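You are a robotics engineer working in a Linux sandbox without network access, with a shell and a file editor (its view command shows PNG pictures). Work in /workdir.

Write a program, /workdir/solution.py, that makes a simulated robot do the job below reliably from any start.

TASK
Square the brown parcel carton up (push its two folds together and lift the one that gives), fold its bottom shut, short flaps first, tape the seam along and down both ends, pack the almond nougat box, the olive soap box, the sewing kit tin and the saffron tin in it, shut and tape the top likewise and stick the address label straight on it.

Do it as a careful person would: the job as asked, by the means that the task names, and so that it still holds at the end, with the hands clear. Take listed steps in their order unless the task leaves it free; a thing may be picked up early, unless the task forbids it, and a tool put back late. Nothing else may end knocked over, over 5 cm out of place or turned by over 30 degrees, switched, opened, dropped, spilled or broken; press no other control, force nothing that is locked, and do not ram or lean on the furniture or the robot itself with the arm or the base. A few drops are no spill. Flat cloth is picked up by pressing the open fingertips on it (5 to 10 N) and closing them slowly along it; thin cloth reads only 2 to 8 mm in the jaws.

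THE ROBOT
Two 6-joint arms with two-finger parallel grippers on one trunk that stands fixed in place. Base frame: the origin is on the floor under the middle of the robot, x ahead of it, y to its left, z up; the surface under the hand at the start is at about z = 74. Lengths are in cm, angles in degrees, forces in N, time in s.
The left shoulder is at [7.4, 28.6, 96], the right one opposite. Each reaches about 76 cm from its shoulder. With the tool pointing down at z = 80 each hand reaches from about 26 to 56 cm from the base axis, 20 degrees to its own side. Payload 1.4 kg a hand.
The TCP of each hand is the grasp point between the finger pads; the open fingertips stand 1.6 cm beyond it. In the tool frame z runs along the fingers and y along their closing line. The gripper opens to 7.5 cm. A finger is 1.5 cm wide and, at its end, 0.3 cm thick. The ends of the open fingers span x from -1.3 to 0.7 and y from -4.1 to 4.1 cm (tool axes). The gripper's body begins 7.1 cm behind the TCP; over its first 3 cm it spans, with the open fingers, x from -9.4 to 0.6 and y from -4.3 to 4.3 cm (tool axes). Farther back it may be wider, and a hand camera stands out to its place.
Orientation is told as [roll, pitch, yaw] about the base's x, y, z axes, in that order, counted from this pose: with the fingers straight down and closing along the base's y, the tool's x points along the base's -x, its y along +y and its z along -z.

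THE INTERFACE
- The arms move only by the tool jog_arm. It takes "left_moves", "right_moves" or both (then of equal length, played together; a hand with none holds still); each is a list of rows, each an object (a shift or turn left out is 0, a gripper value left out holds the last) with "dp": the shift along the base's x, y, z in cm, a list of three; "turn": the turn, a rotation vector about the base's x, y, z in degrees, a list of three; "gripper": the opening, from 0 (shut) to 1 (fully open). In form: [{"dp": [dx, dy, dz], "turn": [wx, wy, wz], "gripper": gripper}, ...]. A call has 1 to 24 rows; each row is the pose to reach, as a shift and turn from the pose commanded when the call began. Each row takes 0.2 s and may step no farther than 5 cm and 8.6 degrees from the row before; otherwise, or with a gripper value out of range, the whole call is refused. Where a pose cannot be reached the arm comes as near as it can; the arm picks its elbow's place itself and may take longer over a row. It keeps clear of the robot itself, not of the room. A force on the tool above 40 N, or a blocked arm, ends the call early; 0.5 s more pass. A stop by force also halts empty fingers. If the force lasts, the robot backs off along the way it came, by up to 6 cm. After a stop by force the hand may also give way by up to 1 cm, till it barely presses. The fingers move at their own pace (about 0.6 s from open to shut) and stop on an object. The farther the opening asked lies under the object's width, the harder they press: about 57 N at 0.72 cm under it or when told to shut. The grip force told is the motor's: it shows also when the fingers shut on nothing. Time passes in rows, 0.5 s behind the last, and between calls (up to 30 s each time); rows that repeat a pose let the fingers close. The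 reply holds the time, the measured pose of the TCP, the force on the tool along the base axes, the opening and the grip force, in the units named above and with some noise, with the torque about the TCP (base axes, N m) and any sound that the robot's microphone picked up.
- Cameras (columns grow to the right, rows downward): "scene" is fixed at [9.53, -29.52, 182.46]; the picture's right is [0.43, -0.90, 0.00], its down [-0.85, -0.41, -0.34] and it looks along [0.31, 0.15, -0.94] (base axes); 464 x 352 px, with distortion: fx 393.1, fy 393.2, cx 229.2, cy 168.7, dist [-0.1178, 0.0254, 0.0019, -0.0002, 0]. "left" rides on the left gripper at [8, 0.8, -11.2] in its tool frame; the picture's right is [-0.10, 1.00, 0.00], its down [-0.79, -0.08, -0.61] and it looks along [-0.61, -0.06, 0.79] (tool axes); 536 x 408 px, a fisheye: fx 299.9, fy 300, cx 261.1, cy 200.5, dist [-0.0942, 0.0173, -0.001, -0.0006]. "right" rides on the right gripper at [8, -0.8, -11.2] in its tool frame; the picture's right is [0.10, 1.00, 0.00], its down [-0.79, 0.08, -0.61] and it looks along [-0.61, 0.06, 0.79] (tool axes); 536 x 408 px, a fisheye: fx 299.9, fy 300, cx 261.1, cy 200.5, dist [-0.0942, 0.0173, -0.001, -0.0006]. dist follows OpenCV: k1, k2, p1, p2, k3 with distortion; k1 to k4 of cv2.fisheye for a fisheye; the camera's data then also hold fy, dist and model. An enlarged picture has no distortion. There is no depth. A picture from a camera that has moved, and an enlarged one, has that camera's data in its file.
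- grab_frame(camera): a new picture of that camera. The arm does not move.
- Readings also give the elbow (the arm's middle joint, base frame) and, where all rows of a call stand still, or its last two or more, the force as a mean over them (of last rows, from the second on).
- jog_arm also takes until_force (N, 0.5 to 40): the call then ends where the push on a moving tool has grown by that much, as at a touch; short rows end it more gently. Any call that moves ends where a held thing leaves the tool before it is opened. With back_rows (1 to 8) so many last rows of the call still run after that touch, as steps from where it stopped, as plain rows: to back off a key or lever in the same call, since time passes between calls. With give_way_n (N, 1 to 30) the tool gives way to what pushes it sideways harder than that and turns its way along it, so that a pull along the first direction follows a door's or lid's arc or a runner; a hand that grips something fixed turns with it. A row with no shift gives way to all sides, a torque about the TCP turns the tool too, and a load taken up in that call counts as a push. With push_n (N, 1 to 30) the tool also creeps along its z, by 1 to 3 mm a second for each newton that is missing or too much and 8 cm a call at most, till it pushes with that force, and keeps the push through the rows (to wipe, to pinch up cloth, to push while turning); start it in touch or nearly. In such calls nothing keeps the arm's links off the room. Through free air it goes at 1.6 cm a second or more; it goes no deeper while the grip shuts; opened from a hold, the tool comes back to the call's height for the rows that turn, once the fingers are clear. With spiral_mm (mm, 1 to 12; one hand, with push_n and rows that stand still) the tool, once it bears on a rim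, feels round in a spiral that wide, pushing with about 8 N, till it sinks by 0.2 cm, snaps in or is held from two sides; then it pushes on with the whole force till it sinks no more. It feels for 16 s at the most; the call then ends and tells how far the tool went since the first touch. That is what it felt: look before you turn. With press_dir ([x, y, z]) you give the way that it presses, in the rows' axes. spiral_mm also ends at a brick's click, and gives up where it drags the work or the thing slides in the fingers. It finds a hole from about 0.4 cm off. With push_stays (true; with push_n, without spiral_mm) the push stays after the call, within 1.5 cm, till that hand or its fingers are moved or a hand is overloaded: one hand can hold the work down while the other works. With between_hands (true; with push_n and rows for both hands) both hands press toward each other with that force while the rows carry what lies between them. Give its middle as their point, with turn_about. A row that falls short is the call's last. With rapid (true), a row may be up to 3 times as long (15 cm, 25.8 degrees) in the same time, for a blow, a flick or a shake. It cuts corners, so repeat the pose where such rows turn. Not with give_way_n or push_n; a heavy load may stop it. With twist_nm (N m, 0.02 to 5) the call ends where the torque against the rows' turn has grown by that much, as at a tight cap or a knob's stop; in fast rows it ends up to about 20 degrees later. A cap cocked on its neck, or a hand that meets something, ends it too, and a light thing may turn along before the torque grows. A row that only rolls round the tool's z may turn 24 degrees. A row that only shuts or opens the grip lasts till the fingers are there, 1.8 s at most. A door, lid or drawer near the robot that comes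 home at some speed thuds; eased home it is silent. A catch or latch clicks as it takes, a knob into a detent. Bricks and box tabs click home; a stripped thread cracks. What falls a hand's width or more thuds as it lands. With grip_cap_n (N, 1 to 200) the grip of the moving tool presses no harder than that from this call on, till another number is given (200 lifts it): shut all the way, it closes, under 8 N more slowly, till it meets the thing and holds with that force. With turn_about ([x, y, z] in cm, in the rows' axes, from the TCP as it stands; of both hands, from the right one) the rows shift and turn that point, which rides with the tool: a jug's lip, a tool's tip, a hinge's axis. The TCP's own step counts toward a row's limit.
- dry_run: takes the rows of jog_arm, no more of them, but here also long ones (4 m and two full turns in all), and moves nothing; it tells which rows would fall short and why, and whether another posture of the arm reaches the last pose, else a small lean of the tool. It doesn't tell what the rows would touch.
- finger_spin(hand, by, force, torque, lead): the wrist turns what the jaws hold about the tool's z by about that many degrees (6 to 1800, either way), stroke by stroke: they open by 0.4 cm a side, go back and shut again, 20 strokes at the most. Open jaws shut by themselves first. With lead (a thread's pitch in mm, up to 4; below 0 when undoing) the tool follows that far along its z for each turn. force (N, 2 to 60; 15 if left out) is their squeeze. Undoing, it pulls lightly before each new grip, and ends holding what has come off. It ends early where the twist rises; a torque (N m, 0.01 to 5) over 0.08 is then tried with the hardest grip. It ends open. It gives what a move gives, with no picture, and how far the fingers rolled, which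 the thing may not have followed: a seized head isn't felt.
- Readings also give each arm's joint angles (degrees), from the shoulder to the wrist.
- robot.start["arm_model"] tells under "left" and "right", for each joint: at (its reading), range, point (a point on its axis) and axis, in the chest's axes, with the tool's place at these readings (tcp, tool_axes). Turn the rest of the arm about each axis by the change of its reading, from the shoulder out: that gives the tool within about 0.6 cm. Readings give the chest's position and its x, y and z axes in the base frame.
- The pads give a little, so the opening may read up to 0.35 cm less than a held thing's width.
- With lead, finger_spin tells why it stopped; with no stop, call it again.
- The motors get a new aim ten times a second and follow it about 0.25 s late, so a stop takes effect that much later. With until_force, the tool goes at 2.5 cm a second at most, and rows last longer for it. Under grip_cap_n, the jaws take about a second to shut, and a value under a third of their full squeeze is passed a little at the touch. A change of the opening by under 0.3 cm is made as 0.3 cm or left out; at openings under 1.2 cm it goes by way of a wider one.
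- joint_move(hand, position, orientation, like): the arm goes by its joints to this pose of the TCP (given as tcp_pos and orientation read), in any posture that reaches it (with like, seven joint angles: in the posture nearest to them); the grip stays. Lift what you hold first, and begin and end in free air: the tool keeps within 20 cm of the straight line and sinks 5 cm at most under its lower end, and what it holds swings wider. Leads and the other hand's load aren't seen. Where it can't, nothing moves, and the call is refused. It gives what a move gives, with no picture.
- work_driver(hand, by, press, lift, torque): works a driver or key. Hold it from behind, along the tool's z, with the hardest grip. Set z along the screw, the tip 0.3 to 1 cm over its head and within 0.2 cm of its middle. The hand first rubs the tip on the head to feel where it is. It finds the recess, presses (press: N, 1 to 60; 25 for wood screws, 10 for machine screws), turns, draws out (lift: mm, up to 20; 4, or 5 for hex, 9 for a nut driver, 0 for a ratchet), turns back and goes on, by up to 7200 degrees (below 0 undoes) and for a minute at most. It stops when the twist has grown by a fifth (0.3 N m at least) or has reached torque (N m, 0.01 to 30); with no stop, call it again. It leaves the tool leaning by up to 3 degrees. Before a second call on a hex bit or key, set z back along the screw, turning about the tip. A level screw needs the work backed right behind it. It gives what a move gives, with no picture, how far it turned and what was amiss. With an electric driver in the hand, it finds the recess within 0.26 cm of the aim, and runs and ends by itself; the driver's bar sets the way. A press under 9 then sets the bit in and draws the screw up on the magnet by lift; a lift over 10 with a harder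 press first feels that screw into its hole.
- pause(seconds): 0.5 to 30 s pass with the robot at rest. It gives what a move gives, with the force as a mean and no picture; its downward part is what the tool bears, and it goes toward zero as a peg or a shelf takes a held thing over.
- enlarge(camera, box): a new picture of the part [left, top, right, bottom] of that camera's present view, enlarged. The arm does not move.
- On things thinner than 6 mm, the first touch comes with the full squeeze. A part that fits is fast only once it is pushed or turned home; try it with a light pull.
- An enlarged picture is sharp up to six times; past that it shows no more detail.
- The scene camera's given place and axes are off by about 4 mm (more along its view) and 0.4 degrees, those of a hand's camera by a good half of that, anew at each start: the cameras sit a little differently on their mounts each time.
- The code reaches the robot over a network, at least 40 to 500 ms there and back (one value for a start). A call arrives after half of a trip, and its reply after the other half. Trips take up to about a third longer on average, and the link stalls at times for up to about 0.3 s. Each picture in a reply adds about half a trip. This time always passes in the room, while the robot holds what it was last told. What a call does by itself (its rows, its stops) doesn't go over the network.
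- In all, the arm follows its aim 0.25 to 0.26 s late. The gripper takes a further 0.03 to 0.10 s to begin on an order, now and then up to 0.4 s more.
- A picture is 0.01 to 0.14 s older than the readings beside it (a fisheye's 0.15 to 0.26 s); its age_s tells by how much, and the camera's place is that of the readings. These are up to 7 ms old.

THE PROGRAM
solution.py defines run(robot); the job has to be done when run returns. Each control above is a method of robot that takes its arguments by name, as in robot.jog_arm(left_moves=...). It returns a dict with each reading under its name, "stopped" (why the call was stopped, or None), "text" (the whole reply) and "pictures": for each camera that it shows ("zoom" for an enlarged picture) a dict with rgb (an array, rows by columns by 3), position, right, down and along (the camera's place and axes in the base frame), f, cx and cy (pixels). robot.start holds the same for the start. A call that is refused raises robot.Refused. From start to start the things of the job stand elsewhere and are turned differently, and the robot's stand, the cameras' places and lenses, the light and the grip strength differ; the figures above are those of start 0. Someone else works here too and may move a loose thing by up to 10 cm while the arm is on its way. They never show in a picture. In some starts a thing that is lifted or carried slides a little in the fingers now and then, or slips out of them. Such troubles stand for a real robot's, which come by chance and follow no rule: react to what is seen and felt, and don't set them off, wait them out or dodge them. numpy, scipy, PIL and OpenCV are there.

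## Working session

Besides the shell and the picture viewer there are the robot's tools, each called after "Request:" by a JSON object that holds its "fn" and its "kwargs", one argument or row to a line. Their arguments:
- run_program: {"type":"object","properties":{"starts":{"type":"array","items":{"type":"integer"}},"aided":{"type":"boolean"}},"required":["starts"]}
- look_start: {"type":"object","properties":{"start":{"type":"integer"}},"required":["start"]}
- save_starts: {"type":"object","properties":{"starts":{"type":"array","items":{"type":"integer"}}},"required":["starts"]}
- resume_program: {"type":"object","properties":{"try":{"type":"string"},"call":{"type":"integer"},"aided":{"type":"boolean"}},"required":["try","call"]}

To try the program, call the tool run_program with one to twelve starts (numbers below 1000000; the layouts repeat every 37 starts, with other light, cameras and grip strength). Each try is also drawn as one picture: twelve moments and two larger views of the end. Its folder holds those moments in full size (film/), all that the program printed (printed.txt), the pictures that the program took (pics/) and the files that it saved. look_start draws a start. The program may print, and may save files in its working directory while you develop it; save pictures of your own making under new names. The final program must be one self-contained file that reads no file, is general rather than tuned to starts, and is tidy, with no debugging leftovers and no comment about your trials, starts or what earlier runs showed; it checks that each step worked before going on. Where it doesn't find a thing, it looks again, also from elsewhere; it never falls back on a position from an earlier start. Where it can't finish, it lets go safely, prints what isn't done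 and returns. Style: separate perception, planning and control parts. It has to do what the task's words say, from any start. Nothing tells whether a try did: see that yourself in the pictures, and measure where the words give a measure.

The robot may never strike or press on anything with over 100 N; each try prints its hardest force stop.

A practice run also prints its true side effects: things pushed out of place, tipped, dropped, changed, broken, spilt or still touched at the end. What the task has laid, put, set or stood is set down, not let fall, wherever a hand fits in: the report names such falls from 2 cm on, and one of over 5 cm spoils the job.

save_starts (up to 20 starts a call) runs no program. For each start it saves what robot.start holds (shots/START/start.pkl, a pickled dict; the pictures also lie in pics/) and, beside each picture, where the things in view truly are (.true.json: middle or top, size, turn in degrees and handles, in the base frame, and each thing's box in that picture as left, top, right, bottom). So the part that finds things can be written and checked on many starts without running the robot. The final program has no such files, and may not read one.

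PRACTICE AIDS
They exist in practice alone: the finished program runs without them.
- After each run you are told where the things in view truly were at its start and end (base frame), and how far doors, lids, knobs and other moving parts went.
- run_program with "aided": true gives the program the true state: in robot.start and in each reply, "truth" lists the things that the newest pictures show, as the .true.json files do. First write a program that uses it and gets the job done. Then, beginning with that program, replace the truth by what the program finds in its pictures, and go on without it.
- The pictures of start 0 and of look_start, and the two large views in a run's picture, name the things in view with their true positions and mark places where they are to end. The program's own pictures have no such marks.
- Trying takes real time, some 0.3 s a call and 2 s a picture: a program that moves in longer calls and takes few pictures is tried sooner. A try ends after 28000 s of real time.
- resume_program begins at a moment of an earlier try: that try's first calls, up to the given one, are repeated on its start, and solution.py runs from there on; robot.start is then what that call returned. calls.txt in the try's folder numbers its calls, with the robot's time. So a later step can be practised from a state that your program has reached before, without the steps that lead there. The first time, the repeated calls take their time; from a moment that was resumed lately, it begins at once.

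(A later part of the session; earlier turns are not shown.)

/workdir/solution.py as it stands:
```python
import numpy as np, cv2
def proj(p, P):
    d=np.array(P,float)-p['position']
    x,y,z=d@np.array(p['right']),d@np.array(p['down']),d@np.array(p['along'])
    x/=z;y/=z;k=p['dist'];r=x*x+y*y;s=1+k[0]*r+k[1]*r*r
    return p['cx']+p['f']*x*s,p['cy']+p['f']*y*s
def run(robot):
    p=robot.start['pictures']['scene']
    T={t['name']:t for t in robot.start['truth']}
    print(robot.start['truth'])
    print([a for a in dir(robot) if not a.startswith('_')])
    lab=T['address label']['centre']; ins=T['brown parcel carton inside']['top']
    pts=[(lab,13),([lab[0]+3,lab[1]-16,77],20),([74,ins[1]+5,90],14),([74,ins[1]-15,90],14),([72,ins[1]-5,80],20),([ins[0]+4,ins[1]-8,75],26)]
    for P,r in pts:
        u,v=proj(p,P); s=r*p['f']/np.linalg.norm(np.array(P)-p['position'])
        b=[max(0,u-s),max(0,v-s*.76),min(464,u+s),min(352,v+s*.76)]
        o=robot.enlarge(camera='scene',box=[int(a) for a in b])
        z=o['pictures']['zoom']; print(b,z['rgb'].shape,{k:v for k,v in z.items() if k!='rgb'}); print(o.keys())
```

```bash
cd /workdir && cat > src/geom.py <<'EOF'
import math

import cv2
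import numpy as np
from scipy import ndimage, optimize
from scipy.spatial.transform import Rotation

# ======================================================================================
# Geometry: poses are 4x4 matrices in the base frame, lengths in cm, angles in degrees
# ======================================================================================

TABLE = 74.0
EX, EY, EZ = np.eye(3)
TOOL_DOWN = np.diag([-1.0, 1.0, -1.0])
HANDS = ("left", "right")


def vec(*v):
    return np.array(v, float)


def unit(v):
    return np.asarray(v, float) / np.linalg.norm(v)


def sind(a):
    return np.sin(np.radians(a))


def cosd(a):
    return np.cos(np.radians(a))


def wrap(a, period=360.0):
    return (a + period / 2) % period - period / 2


def rot(axis, angle):
    return Rotation.from_rotvec(unit(axis) * angle, degrees=True).as_matrix()


def from_rotvec(w):
    return Rotation.from_rotvec(w, degrees=True).as_matrix()


def rotvec(R):
    return Rotation.from_matrix(R).as_rotvec(degrees=True)


def pose(p=(0, 0, 0), R=np.eye(3)):
    T = np.eye(4)
    T[:3, :3], T[:3, 3] = R, p
    return T


def inv(T):
    return pose(-T[:3, :3].T @ T[:3, 3], T[:3, :3].T)


def apply(T, points):
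    return np.asarray(points, float) @ T[:3, :3].T + T[:3, 3]


def shifted(T, d):
    return pose(T[:3, 3] + np.asarray(d, float), T[:3, :3])


def turn_about(point, axis, angle):
    R = rot(axis, angle)
    return pose(np.asarray(point, float) - R @ np.asarray(point, float), R)


def blend(A, B, s):
    w = rotvec(B[:3, :3] @ A[:3, :3].T)
    return pose(A[:3, 3] + s * (B[:3, 3] - A[:3, 3]), from_rotvec(s * w) @ A[:3, :3])


def apart(A, B):
    """Distance and angle between two poses."""
    return np.linalg.norm(A[:3, 3] - B[:3, 3]), np.linalg.norm(rotvec(B[:3, :3] @ A[:3, :3].T))


def tool_axes(z, y):
    """Tool orientation with the fingers along z, closing as nearly along y as they can."""
    z = unit(z)
    y = unit(np.asarray(y, float) - z * (z @ np.asarray(y, float)))
    return np.column_stack([np.cross(y, z), y, z])


def down(yaw=0.0, lean=0.0, side=0.0):
    """Fingers down at this yaw; lean swings them away from the camera's side, side to the left."""
    return rot(EZ, yaw) @ rot(EX, side) @ rot(EY, -lean) @ TOOL_DOWN


def yaw_of(v):
    return math.degrees(math.atan2(v[1], v[0]))


def heading(yaw):
    return vec(cosd(yaw), sind(yaw), 0.0)


# ======================================================================================
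# Arm kinematics. Joints: base yaw, shoulder, elbow, wrist pitch, wrist yaw, roll
# ======================================================================================

ARM_FOOT = {"left": vec(6, 30, 96), "right": vec(6, -30, 96)}
MIRROR = {"left": -1.0, "right": 1.0}
JOINT_LOW = vec(-148, -88, 2, -88, 2, -118)
JOINT_HIGH = vec(173, 118, 175, 88, 178, 118)
SHOULDER_OUT, UPPER_ARM, FOREARM, WRIST_LINK = 2.0, 26.4, (24.5, 6.0), 7.4
WRIST_TO_TCP = vec(4.4, 0.0, 16.63)
FLANGE_AXES = np.array([[0.0, 0, 1], [0, 1, 0], [-1, 0, 0]])


def arm_frames(hand, q):
    """Frames at the foot, shoulder, elbow, wrist pitch joint, wrist centre and TCP."""
    m = MIRROR[hand]
    foot = pose(ARM_FOOT[hand], rot(EZ, m * q[0]))
    shoulder = foot @ pose((SHOULDER_OUT, 0, 0), rot(EY, q[1]))
    elbow = shoulder @ pose((0, 0, UPPER_ARM), rot(EY, q[2] - 90))
    pitch = elbow @ pose((FOREARM[0], 0, FOREARM[1]), rot(EY, q[3]))
    wrist = pitch @ pose((WRIST_LINK, 0, 0), rot(EZ, -m * (q[4] - 90)))
    tcp = wrist @ pose(R=rot(EX, m * q[5]) @ FLANGE_AXES) @ pose(WRIST_TO_TCP)
    return foot, shoulder, elbow, pitch, wrist, tcp


def joints_for(hand, T):
    """Elbow-up joint angles for a TCP pose and their least distance to a limit (below 0: out of reach)."""
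    m = MIRROR[hand]
    w = T[:3, 3] - T[:3, :3] @ WRIST_TO_TCP - ARM_FOOT[hand]
    a = math.atan2(w[1], w[0])
    c, s = math.cos(a), math.sin(a)
    R = np.array([[c, s, 0], [-s, c, 0], [0, 0, 1]]) @ T[:3, :3]
    z = R[:, 2]
    swing = math.asin(max(-1.0, min(1.0, z[1])))
    phi = math.atan2(-z[2], z[0])
    if phi < -math.pi / 2:
        phi += 2 * math.pi
    up = vec(math.sin(phi), 0, math.cos(phi))
    roll = math.atan2(R[:, 1] @ up, -R[:, 0] @ up)
    r = math.hypot(w[0], w[1]) - SHOULDER_OUT - WRIST_LINK * math.cos(phi)
    h = w[2] + WRIST_LINK * math.sin(phi)
    fore, d = math.hypot(*FOREARM), math.hypot(r, h)
    spare = UPPER_ARM + fore - d
    bend = math.acos(max(-1.0, min(1.0, (d * d - UPPER_ARM ** 2 - fore ** 2) / (2 * UPPER_ARM * fore))))
    q2 = math.atan2(r, h) - math.atan2(fore * math.sin(bend), UPPER_ARM + fore * math.cos(bend))
    q3 = bend + math.atan2(FOREARM[1], FOREARM[0])
    q = np.degrees([m * a, q2, q3, phi - q2 - q3 + math.pi / 2, math.pi / 2 - m * swing, m * roll])
    return q, min(np.min(q - JOINT_LOW), np.min(JOINT_HIGH - q), spare * 6.0)


def reach(hand, T):
    return joints_for(hand, T)[1]


EOF
cat > src/dev0.py <<'EOF'
class Camera:
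    """A picture with its camera model."""

    def __init__(self, data):
        self.rgb = np.asarray(data["rgb"], np.uint8) if "rgb" in data else None
        self.T = pose(data["position"], Rotation.from_matrix(
            np.column_stack([data["right"], data["down"], data["along"]])).as_matrix())
        self.f = vec(data["f"], data.get("fy", data["f"]))
        self.c = vec(data["cx"], data["cy"])
        self.dist = np.array(data.get("dist", [0.0] * 5), float)
        self.fisheye = data.get("model") == "fisheye"

    def project(self, points):
        p = apply(inv(self.T), points)
        k = self.dist
        if self.fisheye:
            r = np.maximum(np.hypot(p[..., 0], p[..., 1]), 1e-9)
            t = np.minimum(np.arctan2(r, p[..., 2]), 1.6)
            t2 = t * t
            xy = p[..., :2] * (t * (1 + t2 * (k[0] + t2 * (k[1] + t2 * (k[2] + t2 * k[3])))) / r)[..., None]
        else:
            z = np.maximum(p[..., 2], 1e-3)
            x, y = p[..., 0] / z, p[..., 1] / z
            r2 = np.minimum(x * x + y * y, 1.5)
            s = 1 + r2 * (k[0] + r2 * (k[1] + r2 * k[4]))
            xy = np.stack([x * s + 2 * k[2] * x * y + k[3] * (r2 + 2 * x * x),
                           y * s + k[2] * (r2 + 2 * y * y) + 2 * k[3] * x * y], -1)
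        return xy * self.f + self.c

    def rays(self, pixels):
        pixels = np.asarray(pixels, float)
        xy = (pixels - self.c) / self.f
        k = self.dist
        if self.fisheye:
            r = np.maximum(np.linalg.norm(xy, axis=-1), 1e-9)
            t = r.copy()
            for _ in range(12):
                t2 = t * t
                t = np.minimum(r / (1 + t2 * (k[0] + t2 * (k[1] + t2 * (k[2] + t2 * k[3])))), 1.6)
            d = np.concatenate([xy * (np.sin(t) / r)[..., None], np.cos(t)[..., None]], -1)
        else:
            K = np.eye(3)
            xy = cv2.undistortPoints(xy.reshape(-1, 1, 2), K, k).reshape(xy.shape)
            d = np.concatenate([xy, np.ones_like(xy[..., :1])], -1)
            d /= np.linalg.norm(d, axis=-1, keepdims=True)
        return d @ self.T[:3, :3].T

    def on_plane(self, pixels, z):
        d = self.rays(pixels)
        return self.T[:3, 3] + d * ((z - self.T[2, 3]) / d[..., 2])[..., None]


class Arms:
    def __init__(self, robot):
        self.robot = robot
        self.state = robot.start
        self.aim = {h: self.at(h) for h in HANDS}
        self.n = 0

    def at(self, hand):
        R = Rotation.from_euler("xyz", self.state[hand + "_orientation"], degrees=True).as_matrix()
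        return pose(self.state[hand + "_tcp_pos"], R @ TOOL_DOWN)

    def q(self, hand):
        return np.delete(np.array(self.state[hand + "_joint angles"], float), 2)

    def force(self, hand):
        return np.array(self.state[hand + "_ft_force"], float)

    def call(self, name, **args):
        reply = getattr(self.robot, name)(**args)
        self.n += 1
        self.state = {**self.state, **reply}
        return reply

    def look(self, cam):
        return Camera(self.call("grab_frame", camera=cam)["pictures"][cam])

    def zoom(self, cam, box):
        return Camera(self.call("enlarge", camera=cam, box=[int(b) for b in box])["pictures"]["zoom"])

    def zoom_at(self, P, r):
        s = Camera(self.robot.scene0) if False else self.scene
        u, v = s.project(np.array(P, float))
        k = r * s.f[0] / np.linalg.norm(np.array(P) - s.T[:3, 3])
        return self.zoom("scene", [max(0, u - k), max(0, v - k * .76), min(464, u + k), min(352, v + k * .76)])

    def move(self, left=None, right=None, step=3.0, turn=7.0, grip=None, hold=0, **opts):
        """Play way points (a pose or a list of poses per hand) in step with each other."""
        ways = {h: [w] if isinstance(w, np.ndarray) else list(w) for h, w in zip(HANDS, (left, right)) if w is not None}
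        count = max(len(w) for w in ways.values())
        rows = {h: [] for h in ways}
        last = {h: self.aim[h] for h in ways}
        for i in range(count):
            goal = {h: w[min(i, len(w) - 1)] for h, w in ways.items()}
            n = max(1, *(math.ceil(max(d / step, a / turn) - 1e-6) for d, a in (apart(last[h], goal[h]) for h in ways)))
            for h in ways:
                rows[h] += [blend(last[h], goal[h], (k + 1) / n) for k in range(n)]
            last = goal
        for h in ways:
            rows[h] += [last[h]] * hold
            m = min(reach(h, T) for T in rows[h])
            if m < 0: print("  !! out of reach", h, round(m, 1), [np.round(joints_for(h, T)[0]) for T in rows[h] if reach(h, T) == m][0])
        total = len(next(iter(rows.values())))
        for k in range(0, total, 24):
            args = {}
            for h in ways:
                A = self.aim[h]
                args[h + "_moves"] = [dict(dp=(T[:3, 3] - A[:3, 3]).tolist(), turn=rotvec(T[:3, :3] @ A[:3, :3].T).tolist(),
                                           **({} if not grip or h not in grip else {"gripper": float(grip[h]) / 7.5}))
                                      for T in rows[h][k:k + 24]]
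            reply = self.call("jog_arm", **args, **opts)
            if reply["stopped"]:
                print("  stopped:", self.n, reply["stopped"])
                for h in ways:
                    self.aim[h] = self.at(h)
                return reply["stopped"]
            for h in ways:
                self.aim[h] = rows[h][k:k + 24][-1]
        return None

    def go(self, hand, T, grip=None, **opts):
        return self.move(**{hand: T}, grip=None if grip is None else {hand: grip}, **opts)

    def grip(self, hand, w, **opts):
        return self.go(hand, self.aim[hand], grip=w, **opts)

    def show(self, tag="", hands=HANDS):
        s = f"[{self.n}] {tag}"
        for h in hands:
            T, A = self.at(h), self.aim[h]
            s += f" | {h[0]} {np.round(T[:3, 3], 1)} e{np.round(T[:3, 3] - A[:3, 3], 1)} r{np.round(rotvec(T[:3, :3] @ A[:3, :3].T), 0)} F{np.round(self.force(h), 0)} o{self.state[h + '_opening']}"
        print(s)

    def truth(self):
        return {t["name"].replace("brown parcel carton ", ""): t for t in self.state.get("truth", [])}


np.set_printoptions(suppress=True, linewidth=200)
EOF
cat > mk.sh <<'EOF'
#!/bin/bash
# experiment build: geom + dev0 + stdin
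cat /workdir/src/geom.py /workdir/src/dev0.py "$@" - > /workdir/solution.py
python3 -m py_compile /workdir/solution.py
EOF
chmod +x mk.sh
cat > mont.py <<'EOF'
import sys,glob,cv2,numpy as np
# mont.py run pattern cols scale [first last]
run=sorted(glob.glob(f'/workdir/runs/*{sys.argv[1]}*'))[-1] if sys.argv[1]!='-' else sorted(glob.glob('/workdir/runs/*'))[-1]
fs=sorted(f for p in sys.argv[2].split(',') for f in glob.glob(f'{run}/{p}'))
cols=int(sys.argv[3]); sc=float(sys.argv[4])
if len(sys.argv)>5: fs=eval('fs['+sys.argv[5]+']') if ':' in sys.argv[5] else [fs[int(i)] for i in sys.argv[5].split(',')]
W,H=int(464*sc),int(352*sc)
ims=[]
for f in fs:
    im=cv2.resize(cv2.imread(f),(W,H),interpolation=cv2.INTER_CUBIC if sc>1 else cv2.INTER_AREA)
    cv2.putText(im,f.split('/')[-1][:-4],(3,14),0,0.5,(0,255,255),1); ims.append(im)
while len(ims)%cols: ims.append(np.zeros((H,W,3),np.uint8))
cv2.imwrite('/workdir/v/m.png',np.vstack([np.hstack(ims[i:i+cols]) for i in range(0,len(ims),cols)]))
print(run,len(fs))
EOF
./mk.sh <<'EOF'
def run(robot):
    a=Arms(robot); a.scene=Camera(robot.start['pictures']['scene'])
    for h in HANDS:
        print(apart(arm_frames(h,a.q(h))[-1],a.at(h)), np.round(joints_for(h,a.at(h))[0]-a.q(h),2))
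    a.go('left',pose([48,27,92],down(0,10)),hold=2); print(a.state['text']); print(a.state['pictures'].keys()); a.show()
    a.look('left')
    a.go('left',pose([58,25,86],down(0,30)),hold=2); a.show('',['left'])
    a.look('left'); a.zoom('left',[168,60,368,212])
    a.go('left',[pose([50,22,92],down(30,30)),pose([56,14,82],down(70,30))],hold=2); a.show('',['left'])
    a.look('left'); a.zoom('left',[168,60,368,212])
    a.go('left',[pose([50,22,92],down(0,30)),pose([56,30,86],down(-60,30))],hold=2); a.show('',['left'])
    a.look('left'); a.zoom('left',[168,60,368,212])
    a.go('left',[pose([30,42,95],down(0,0))],hold=2); a.show('',['left'])
    a.zoom_at([62,22,77],9)
EOF
```

```text
(no output)
```

Request:
{"fn": "run_program", "kwargs": {
  "starts": [7],
  "aided": true
}}

```text
start 7: the program ran to its end; ended at 16 s after 13 calls; force stops 0; side effects: none; picture: runs/005_start7/film.png
truly, at the start (base frame, cm): brown parcel carton middle [46.0, 4.5, 74.2], turned -90.0 degrees; almond nougat box middle [60.4, -43.7, 75.3], turned -1.0 degrees; brown parcel carton inside top [41.5, 4.5, 82.8], turned -90.0 degrees; olive soap box middle [39.0, -31.2, 75.7], turned -88.0 degrees; sewing kit tin middle [51.2, -30.5, 75.2], turned -71.0 degrees; saffron tin middle [36.4, -46.7, 75.2], turned -98.0 degrees; address label middle [50.5, 42.5, 81.5], turned -90.0 degrees; drawer front panel middle [38.3, -70.0, 77.6], turned -90.0 degrees; softener insert middle [42.5, -53.6, 75.9], turned -87.0 degrees; label feeder middle [53.1, 42.5, 77.7], turned -90.0 degrees; liquid detergent gate middle [55.0, -54.0, 76.8], turned -85.0 degrees; red tape gun middle [49.4, 26.5, 76.9], turned 0.0 degrees; soap drawer body middle [54.6, -70.0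, 76.4], turned -90.0 degrees; bleach insert middle [41.5, -85.9, 75.9], turned -94.0 degrees; brown parcel carton left bottom flap middle [37.0, 8.0, 74.9], turned to 0.0 degrees (shut 90.0, open 0.0); brown parcel carton left wall middle [46.0, 8.0, 74.9], turned to 2.0 degrees (shut 90.0, open 0.0)
truly, at the end (base frame, cm): brown parcel carton middle [46.0, 4.5, 74.2], turned -90.0 degrees; almond nougat box middle [60.4, -43.7, 75.3], turned -1.0 degrees; brown parcel carton inside top [41.5, 4.5, 82.8], turned -90.0 degrees; olive soap box middle [39.0, -31.2, 75.7], turned -88.0 degrees; sewing kit tin middle [51.2, -30.5, 75.2], turned -71.0 degrees; saffron tin middle [36.4, -46.7, 75.2], turned -98.0 degrees; address label middle [50.5, 42.5, 81.5], turned -90.0 degrees; drawer front panel middle [38.3, -70.0, 77.6], turned -90.0 degrees; softener insert middle [42.5, -53.6, 75.9], turned -87.0 degrees; label feeder middle [53.1, 42.5, 77.7], turned -90.0 degrees; red tape gun middle [49.4, 26.5, 76.9], turned 0.0 degrees; liquid detergent gate middle [55.0, -54.0, 76.8], turned -85.0 degrees; soap drawer body middle [54.6, -70.0, 76.4], turned -90.0 degrees; bleach insert middle [41.5, -85.9, 75.9], turned -94.0 degrees; brown parcel carton left bottom flap middle [37.0, 8.0, 74.9], turned to 0.0 degrees (shut 90.0, open 0.0); brown parcel carton left wall middle [46.0, 8.0, 74.9], turned to 2.0 degrees (shut 90.0, open 0.0)
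truly, parts that move: brown parcel carton left bottom flap turns from 90 (shut) to 0 (open) degrees: 0 at the start, 0 to 0 on the way, 0 at the end; brown parcel carton left wall turns from 90 (shut) to 0 (open) degrees: 2 at the start, 2 to 2 on the way, 2 at the end; brown parcel carton left top flap turns from 90 (shut) to 0 (open) degrees: 0 at the start, 0 to 0 on the way, 0 at the end; brown parcel carton front top flap turns from 90 (shut) to 0 (open) degrees: 0 at the start, 0 to 0 on the way, 0 at the end; brown parcel carton front bottom flap turns from 90 (shut) to 0 (open) degrees: 0 at the start, 0 to 0 on the way, 0 at the end; brown parcel carton back top flap turns from 90 (shut) to 0 (open) degrees: 0 at the start, 0 to 0 on the way, 0 at the end
(np.float64(0.03803436484791238), np.float64(0.06694395367500892)) [-0.02  0.01  0.06 -0.    0.02 -0.02]
(np.float64(0.029062164812102147), np.float64(0.08519343166193669)) [-0.02  0.03 -0.08  0.02 -0.08 -0.02]
time_s: 2.8
left_tcp_pos: [47.84, 27.03, 92.37]
left_orientation: [-0.1, -10.5, 0.1]
left_ft_force: [-3.3, 0.8, -1.1]
left_mean force: [-4.94, 0.66, -1.28]
left_wrist_torque: [-0.03, -0.04, -0.05]
left_opening: 7.5
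left_gripper_force: 0.0
left_joint angles: [3.9, 33.8, 0.0, 72.6, 63.1, 90.6, 3.9]
left_elbow: [22.61, 28.92, 117.9]
right_tcp_pos: [28.16, -57.39, 95.69]
right_orientation: [-0.6, 0.0, -0.1]
right_ft_force: [0.3, 0.4, 0.1]
right_mean force: [0.41, 0.11, -0.21]
right_wrist_torque: [0.02, -0.03, 0.01]
right_opening: 7.5
right_gripper_force: 0.1
right_joint angles: [-45.7, 24.0, 0.0, 80.7, 74.9, 90.5, -45.6]
right_elbow: [14.88, -39.1, 120.09]
left joints allow a turn about the tool's z of: [120.0, -110.0]
chest position: [-0.01, 0.01, 95.99]
chest axes: [[1.0, 0.0, 0.0], [0.0, 1.0, 0.0], [0.0, 0.0, 1.0]]
dict_keys([])
[1]  | l [47.8 27.  92.4] e[-0.2  0.   0.4] r[-0. -1.  0.] F[-3.  1. -1.] o7.5 | r [ 28.2 -57.4  95.7] e[0. 0. 0.] r[0. 0. 0.] F[0. 0. 0.] o7.5
[3]  | l [58.  24.9 86.6] e[ 0.  -0.1  0.5] r[-0. -0. -0.] F[ 1. -0.  1.] o7.5
  !! out of reach left -0.9 [ 23.  79.  14.  89. 120.  93.]
[6]  | l [58.6 13.  83.2] e[ 2.6 -1.   1.2] r[-3. -7. -0.] F[-5.  3. -1.] o7.5
[9]  | l [55.9 30.  86.2] e[-0.1  0.   0.2] r[ 0. -0.  0.] F[-4. -1. -0.] o7.5
[12]  | l [30.4 42.  94.9] e[ 0.4  0.  -0.1] r[-0. -0. -0.] F[ 2.  1. -0.] o7.5
```

```bash
cd /workdir; ls runs/005_start7/pics | grep png | tr '\n' ' '; python3 mont.py - 'pics/*.png' 3 1.0 3:
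```

```text
000_left.png 000_right.png 000_scene.png 002_left.png 004_left.png 005_zoom.png 008_left.png 009_zoom.png 011_left.png 013_zoom.png 015_zoom.png /workdir/runs/005_start7 8
```

View /workdir/v/m.png

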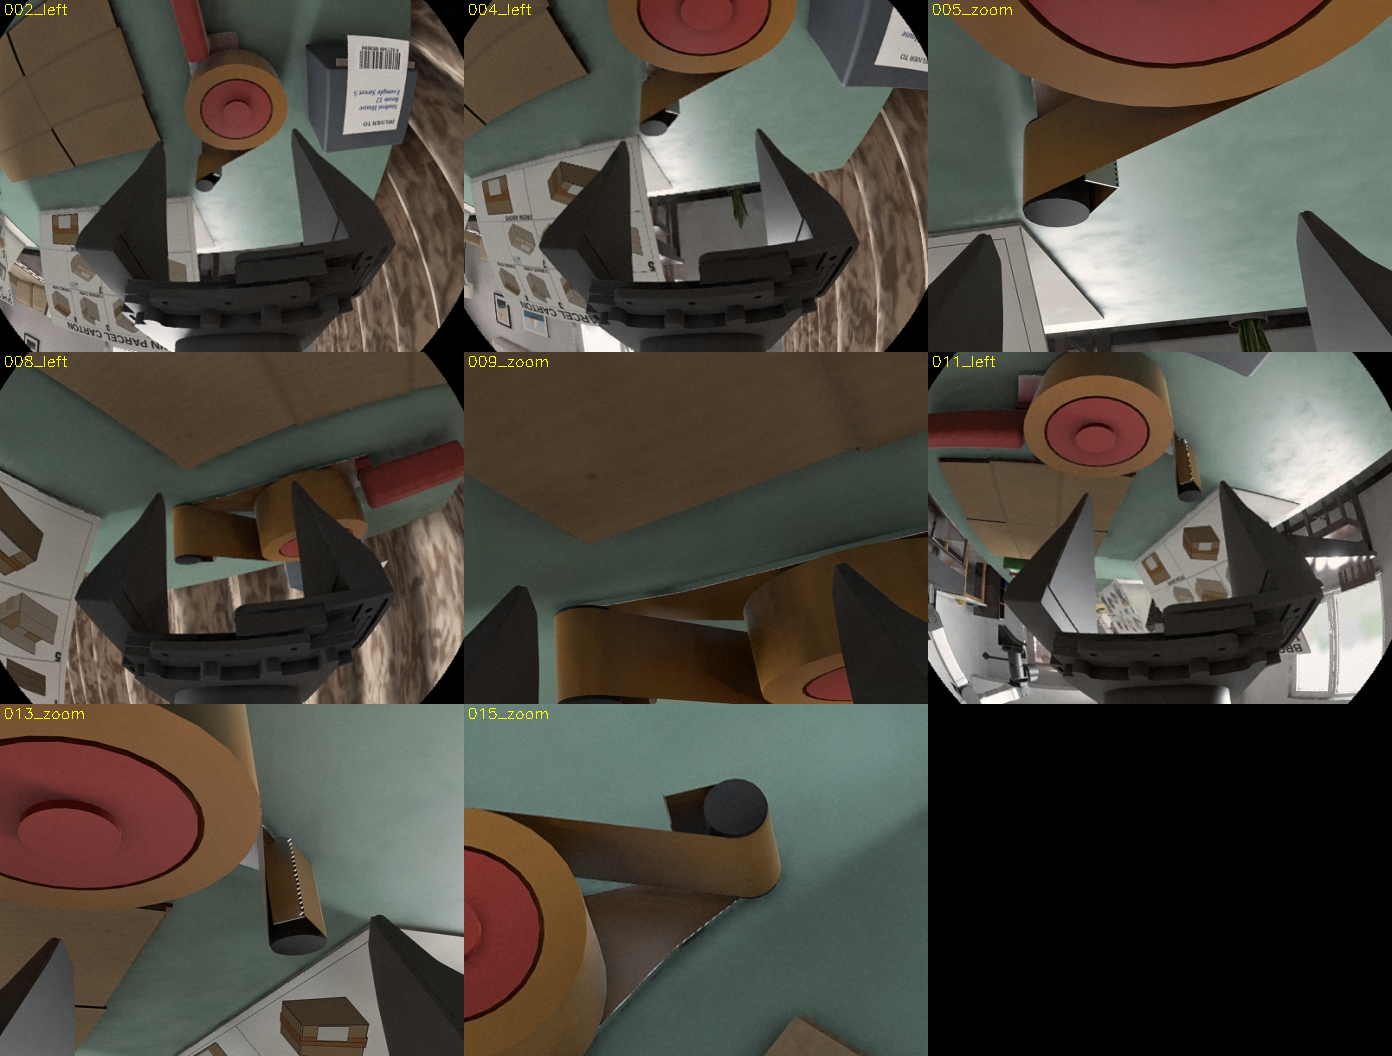

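```bash
cd /workdir; cat >> src/dev0.py <<'EOF'


def angles(a, tag=""):
    T = a.truth()
    print(f"[{a.n}] {tag}", {k.replace(" flap", "").replace("bottom", "b").replace("top", "t"): t["now"] for k, t in T.items() if "now" in t},
          T.get("inside", {}).get("top"), T.get("inside", {}).get("yaw"))


def tip(p, R):
    """TCP pose that puts the fingertip at p."""
    return pose(np.array(p, float) - R @ vec(-0.3, 0, 1.6), R)
EOF
./mk.sh <<'EOF'
def run(robot):
    a=Arms(robot); a.scene=Camera(robot.start['pictures']['scene'])
    RL,RR=down(0,10,-35),down(0,10,35)
    a.move(left=tip([45,18.3,84],RL),right=tip([45,-26,84],RR),grip={'left':0,'right':0},hold=2); a.show()
    a.move(left=tip([45,18.3,76.5],RL),right=tip([45,-26,76.5],RR),hold=2); a.show()
    for z in (75.5,74.7,74,73.3):
        a.move(left=tip([45,18.3,z],RL),right=tip([45,-26,z],RR),hold=2); a.show()
    a.look('left');a.look('right');a.zoom_at([45,-4,78],30)
    for y in (1,2,3):
        a.move(left=tip([45,18.3-y,74],RL),right=tip([45,-26+y,74],RR),hold=2); a.show()
    a.look('scene'); angles(a)
    for th in (15,30,60,90):
        ths=np.arange(th-(15 if th<=30 else 30),th+1,5)[1:]
        a.move(right=[tip([45,-7.5+1.5-17*cosd(t)*(1-t/600),74+17*sind(t)*(1-t/600)],RR) for t in ths],hold=2); a.show()
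        a.look('scene'); angles(a)
    a.zoom_at([45,-4,78],30)
    a.go('right',tip([45,-25,88],RR),step=1.5,hold=4)
    a.look('scene'); angles(a)
EOF
```

```text
(no output)
```

Request:
{"fn": "run_program", "kwargs": {
  "starts": [7],
  "aided": true
}}

```text
start 7: the program ran to its end; ended at 26 s after 24 calls; force stops 0; side effects: parcel is still touched; picture: runs/006_start7/film.png
truly, at the start (base frame, cm): brown parcel carton middle [46.0, 4.5, 74.2], turned -90.0 degrees; almond nougat box middle [60.4, -43.7, 75.3], turned -1.0 degrees; brown parcel carton inside top [41.5, 4.5, 82.8], turned -90.0 degrees; olive soap box middle [39.0, -31.2, 75.7], turned -88.0 degrees; sewing kit tin middle [51.2, -30.5, 75.2], turned -71.0 degrees; saffron tin middle [36.4, -46.7, 75.2], turned -98.0 degrees; address label middle [50.5, 42.5, 81.5], turned -90.0 degrees; drawer front panel middle [38.3, -70.0, 77.6], turned -90.0 degrees; softener insert middle [42.5, -53.6, 75.9], turned -87.0 degrees; label feeder middle [53.1, 42.5, 77.7], turned -90.0 degrees; liquid detergent gate middle [55.0, -54.0, 76.8], turned -85.0 degrees; red tape gun middle [49.4, 26.5, 76.9], turned 0.0 degrees; soap drawer body middle [54.6, -70.0, 76.4], turned -90.0 degrees; bleach insert middle [41.5, -85.9, 75.9], turned -94.0 degrees; brown parcel carton left bottom flap middle [37.0, 8.0, 74.9], turned to 0.0 degrees (shut 90.0, open 0.0); brown parcel carton left wall middle [46.0, 8.0, 74.9], turned to 2.0 degrees (shut 90.0, open 0.0)
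truly, at the end (base frame, cm): brown parcel carton middle [46.1, 3.9, 74.2], turned -91.0 degrees; almond nougat box middle [60.4, -43.7, 75.3], turned -1.0 degrees; brown parcel carton inside top [41.7, 4.0, 82.8], turned -91.0 degrees; olive soap box middle [39.0, -31.2, 75.7], turned -88.0 degrees; sewing kit tin middle [51.2, -30.5, 75.2], turned -71.0 degrees; saffron tin middle [36.4, -46.7, 75.2], turned -98.0 degrees; address label middle [50.5, 42.5, 81.5], turned -90.0 degrees; brown parcel carton left wall middle [46.2, 8.2, 77.9], turned to 23.1 degrees (shut 90.0, open 0.0); brown parcel carton left bottom flap middle [37.2, 8.3, 77.9], turned to 0.0 degrees (shut 90.0, open 0.0); red tape gun middle [49.8, 27.9, 76.9], turned -1.0 degrees; brown parcel carton left top flap middle [55.1, 8.1, 77.9], turned to 0.0 degrees (shut 90.0, open 0.0); brown parcel carton right wall middle [45.9, -16.0, 77.5], turned to 23.1 degrees (shut 90.0, open 0.0); brown parcel carton front bottom flap middle [36.7, 4.0, 74.3], turned to 1.1 degrees (shut 90.0, open 0.0); brown parcel carton back wall middle [46.0, -11.7, 81.2], turned to 156.9 degrees (shut 90.0, open 0.0); brown parcel carton right bottom flap middle [36.9, -15.9, 77.5], turned to -0.1 degrees (shut 90.0, open 0.0); brown parcel carton front top flap middle [55.5, 3.8, 74.3], turned to 1.2 degrees (shut 90.0, open 0.0)
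truly, parts that move: brown parcel carton left bottom flap turns from 90 (shut) to 0 (open) degrees: 0 at the start, 0 to 0 on the way, 0 at the end; brown parcel carton left wall turns from 90 (shut) to 0 (open) degrees: 2 at the start, 2 to 86.9 on the way, 23.1 at the end; brown parcel carton right wall turns from 90 (shut) to 0 (open) degrees: 2 at the start, 2 to 86.9 on the way, 23.1 at the end; brown parcel carton right bottom flap turns from 90 (shut) to 0 (open) degrees: -0 at the start, -0.1 to -0 on the way, -0.1 at the end; brown parcel carton back wall turns from 90 (shut) to 0 (open) degrees: 178 at the start, 93.1 to 178 on the way, 156.9 at the end; brown parcel carton left top flap turns from 90 (shut) to 0 (open) degrees: 0 at the start, 0 to 0 on the way, 0 at the end; brown parcel carton back bottom flap turns from 90 (shut) to 0 (open) degrees: 0 at the start, 0 to 0.1 on the way, 0.1 at the end; brown parcel carton front bottom flap turns from 90 (shut) to 0 (open) degrees: 0 at the start, 0 to 1.2 on the way, 1.1 at the end
] F[-1.  1.  3.] o0.0 | r [ 44.7 -27.   76.2] e[ 0.3 -0.1  0.2] r[-0. -0.  0.] F[-4.  0.  2.] o0.0
[5]  | l [44.8 19.  76.4] e[ 0.4 -0.1  1.2] r[-1. -1. -0.] F[-1.  0.  5.] o0.0 | r [ 44.8 -27.   75.7] e[ 0.4 -0.1  0.5] r[-0. -0.  0.] F[ 1. -2.  3.] o0.0
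[6]  | l [45.  18.8 76.4] e[ 0.6 -0.4  1.8] r[-2. -2. -0.] F[-4. -0.  8.] o0.0 | r [ 44.8 -27.   75.7] e[ 0.3 -0.1  1.2] r[-0. -1. -0.] F[-1. -1.  5.] o0.0
[10]  | l [44.9 18.1 76.2] e[ 0.5 -0.   0.9] r[-1. -1. -0.] F[-1.  1.  2.] o0.0 | r [ 44.8 -26.7  75.8] e[ 0.4 -0.9  0.5] r[-0. -0. -1.] F[ 1. -3.  3.] o0.0
[11]  | l [44.8 17.2 76. ] e[ 0.4 -0.   0.7] r[-0. -1. -0.] F[-1.  1.  2.] o0.0 | r [ 45.  -26.   75.8] e[ 0.6 -1.1  0.6] r[-1. -1. -1.] F[ 2. -4.  3.] o0.0
[12]  | l [44.8 17.  75.7] e[0.4 0.8 0.4] r[ 0. -1.  1.] F[-2.  4.  5.] o0.0 | r [ 45.1 -25.5  75.8] e[ 0.6 -1.6  0.5] r[-2. -1. -1.] F[ 0. -6.  5.] o0.0
[13]  {'right wall': 2.0, 'left wall': 2.0, 'right b': -0.0, 'left b': 0.0, 'back wall': 178.0, 'left t': 0.0, 'back b': 0.0, 'front b': 0.0} [41.5, 4.3, 82.9] -90.0
[14]  | l [44.8 17.  75.7] e[0.4 0.8 0.4] r[ 0. -1.  1.] F[-2.  4.  5.] o0.0 | r [ 44.9 -25.2  78.6] e[ 0.5 -2.3 -1. ] r[-4. -1. -1.] F[ 0. -6. -0.] o0.0
[15]  {'right wall': 2.0, 'left wall': 2.0, 'right b': -0.0, 'left b': 0.0, 'back wall': 178.0, 'left t': 0.0, 'back b': 0.0, 'front b': 0.0} [41.4, 4.9, 83.6] -90.0
[16]  | l [44.8 17.  75.7] e[0.4 0.8 0.4] r[ 0. -1.  1.] F[-1.  3.  4.] o0.0 | r [ 45.  -24.6  82. ] e[ 0.6 -3.8 -1.3] r[-7. -1. -2.] F[-1. -9. -0.] o0.0
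[17]  {'left wall': 2.0, 'right wall': 2.0, 'right b': -0.0, 'left b': 0.0, 'back wall': 178.0, 'left t': 0.0, 'back b': 0.0, 'front b': 0.0} [41.5, 5.7, 84.5] -90.0
[18]  | l [45.  17.6 75.7] e[0.6 1.5 0.4] r[ 2. -1.  2.] F[-2.  7.  6.] o0.0 | r [ 46.7 -22.2  87. ] e[ 2.3 -7.6 -1.5] r[-14.  -4.  -6.] F[  0. -17.   3.] o0.0
[19]  {'left wall': 2.0, 'right wall': 2.0, 'left b': 0.0, 'right b': -0.0, 'back wall': 178.0, 'left t': 0.0, 'front b': 0.1, 'back b': 0.0} [42.2, 7.7, 85.8] -88.0
[20]  | l [45.3 18.8 75.7] e[0.9 2.7 0.5] r[ 4. -1.  3.] F[-1.  9.  7.] o0.0 | r [44.5 -7.3 89.5] e[ 0.1 -0.4 -0.2] r[-2. -1. -0.] F[-6. -3. -1.] o0.0
[21]  {'right wall': 86.8, 'left wall': 86.8, 'right b': -0.1, 'left b': 0.0, 'right t': -0.1, 'left t': 0.0, 'back wall': 93.2, 'front b': 1.2} [41.9, 6.5, 83.5] -92.0
[24]  {'left wall': 23.1, 'left b': 0.0, 'left t': 0.0, 'right wall': 23.1, 'front b': 1.1, 'back wall': 156.9, 'right b': -0.1, 'front t': 1.2} [41.7, 4.0, 82.8] -91.0
```

View /workdir/runs/006_start7/film.png

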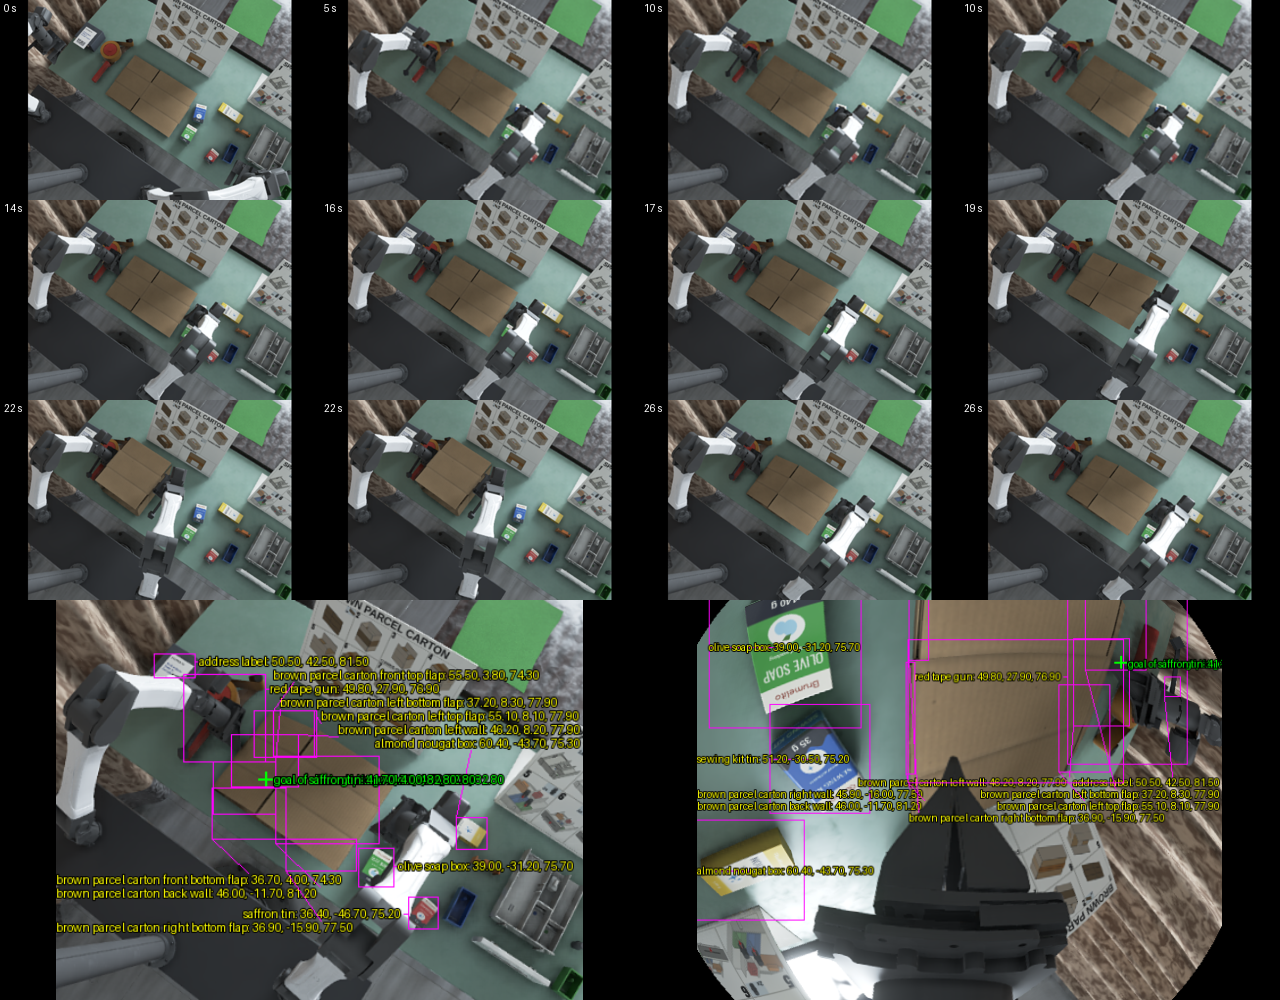

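```bash
cd /workdir; head -4 runs/006_start7/printed.txt; python3 mont.py - 'pics/*.png' 3 1.0 3:
```

```text
[1]  | l [44.4 19.2 85.3] e[-0.  0.  0.] r[ 1.  0. -0.] F[-2.  0. -0.] o0.0 | r [ 44.3 -27.2  85.4] e[-0.2 -0.3  0.1] r[-0.  0.  0.] F[-1. -1.  0.] o0.0
[2]  | l [44.6 19.3 77.9] e[0.2 0.1 0.1] r[ 0. -0. -0.] F[0. 1. 1.] o0.0 | r [ 44.8 -27.   78. ] e[ 0.4 -0.1  0.3] r[-0. -1.  0.] F[-0. -1.  1.] o0.0
[3]  | l [44.4 19.4 76.8] e[0.  0.2 0. ] r[ 1.  0. -0.] F[-4. -1.  2.] o0.0 | r [ 44.7 -27.   76.9] e[ 0.3 -0.1  0.2] r[-0. -0.  0.] F[-0.  0.  1.] o0.0
[4]  | l [44.6 19.2 76.5] e[0.2 0.  0.6] r[ 0. -0. -0.] F[-1.  1.  3.] o0.0 | r [ 44.7 -27.   76.2] e[ 0.3 -0.1  0.2] r[-0. -0.  0.] F[-4.  0.  2.] o0.0
/workdir/runs/006_start7 10
```

View /workdir/v/m.png

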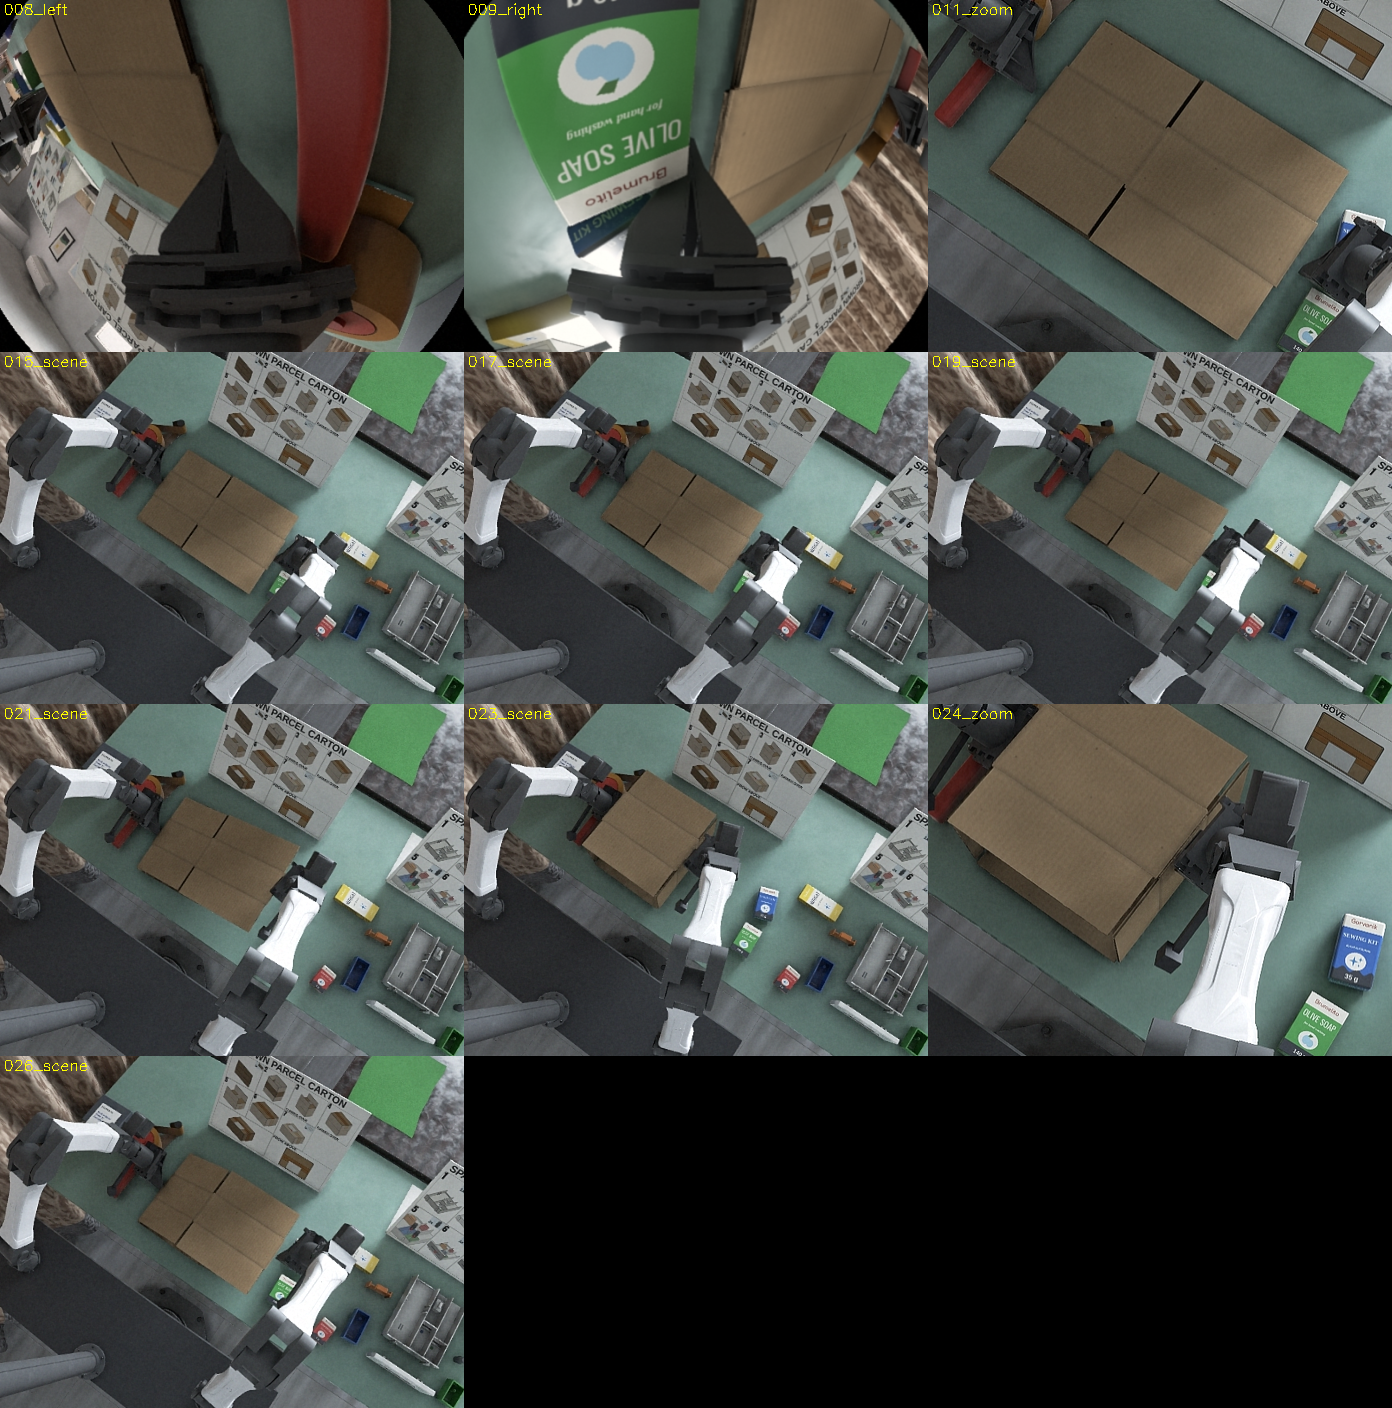

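```bash
cd /workdir
cat >> src/geom.py <<'EOF'
JOINT_STIFFNESS = vec(80, 80, 80, 10, 10, 10)


def jacobian(hand, q):
    """Maps joint turns (rad) to the TCP's shift (m) and turn (rad)."""
    m = MIRROR[hand]
    foot, shoulder, elbow, pitch, wrist, tcp = arm_frames(hand, q)
    joints = [(foot, m * EZ), (shoulder, EY), (elbow, EY), (pitch, EY), (wrist, -m * EZ), (wrist, m * EX)]
    J = np.zeros((6, 6))
    for i, (T, a) in enumerate(joints):
        J[3:, i] = T[:3, :3] @ a
        J[:3, i] = np.cross(J[3:, i], tcp[:3, 3] - T[:3, 3]) / 100
    return J


def pressing(hand, T, force, point=None):
    """The pose to command so that the soft arm stands at T while it exerts this force at a point."""
    q = joints_for(hand, T)[0]
    lever = np.zeros(3) if point is None else (np.asarray(point, float) - T[:3, 3]) / 100
    torques = jacobian(hand, q).T @ np.concatenate([force, np.cross(lever, force)])
    return arm_frames(hand, q + np.degrees(torques / JOINT_STIFFNESS))[-1] @ inv(arm_frames(hand, q)[-1]) @ T


EOF
python3 - <<'EOF'
import re
s=open('/workdir/src/dev0.py').read()
s=s.replace("""            for h in ways:
                self.aim[h] = rows[h][k:k + 24][-1]
""","""            for h in ways:
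                self.aim[h] = rows[h][k:k + 24][-1]
            self.log.append((self.n, dict(self.aim), {k: v for k, v in self.state.items() if k not in ("pictures", "text", "arm_model")}))
            import pickle; pickle.dump(self.log, open("log.pkl", "wb"))
""").replace("        self.n = 0\n","        self.n = 0\n        self.log = []\n")
open('/workdir/src/dev0.py','w').write(s)
EOF
./mk.sh <<'EOF'
def run(robot):
    a=Arms(robot); a.scene=Camera(robot.start['pictures']['scene'])
    RL,RR=down(0,10,-15),down(0,10,15)
    a.move(left=tip([46,17.8,84],RL),right=tip([46,-25,84],RR),grip={'left':0,'right':0},hold=2)
    a.move(left=tip([46,17.8,73.5],RL),right=tip([46,-25,73.5],RR),hold=2,step=1.5); a.show()
    def P(h,p,R,F): return pressing(h,tip(p,R),np.array(F,float),p)
    for f in (4,8,11,14,17,20):
        a.move(left=P('left',[46,16.9,74.3],RL,[0,-f,-2]),right=P('right',[46,-24.5,74.3+(f>4)*1.0],RR,[0,f,0]),hold=2,step=1); a.show(f)
        if a.at('right')[2,3]>79: break
    a.look('scene'); angles(a)
    def sq(t,yl):
        RL=down(0,10,-15-t*0.35); RR=down(0,10,15+min(t,90)*0.2)
        return P('left',[46,yl+0.4,74.5],RL,[0,-1,-1]),P('right',[46,yl-24-15.5*cosd(t),74.3+15.5*sind(t)],RR,[0,1,0])
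    for t0,t1 in ((30,60),(60,90),(90,110)):
        W=[sq(t,16.5-min(t,90)/90*9) for t in np.arange(t0,t1+1,5)]
        a.move(left=[w[0] for w in W],right=[w[1] for w in W],hold=2); a.show()
        a.look('scene'); angles(a)
    a.go('right',sq(85,7.5)[1],step=1,hold=2);a.look('scene'); angles(a)
    a.go('right',sq(60,7.5)[1],step=1,hold=2);a.look('scene'); angles(a)
    a.go('right',tip([45,-30,88],RR),step=1.5,hold=4)
    a.look('scene'); angles(a)
EOF
```

```text
(no output)
```

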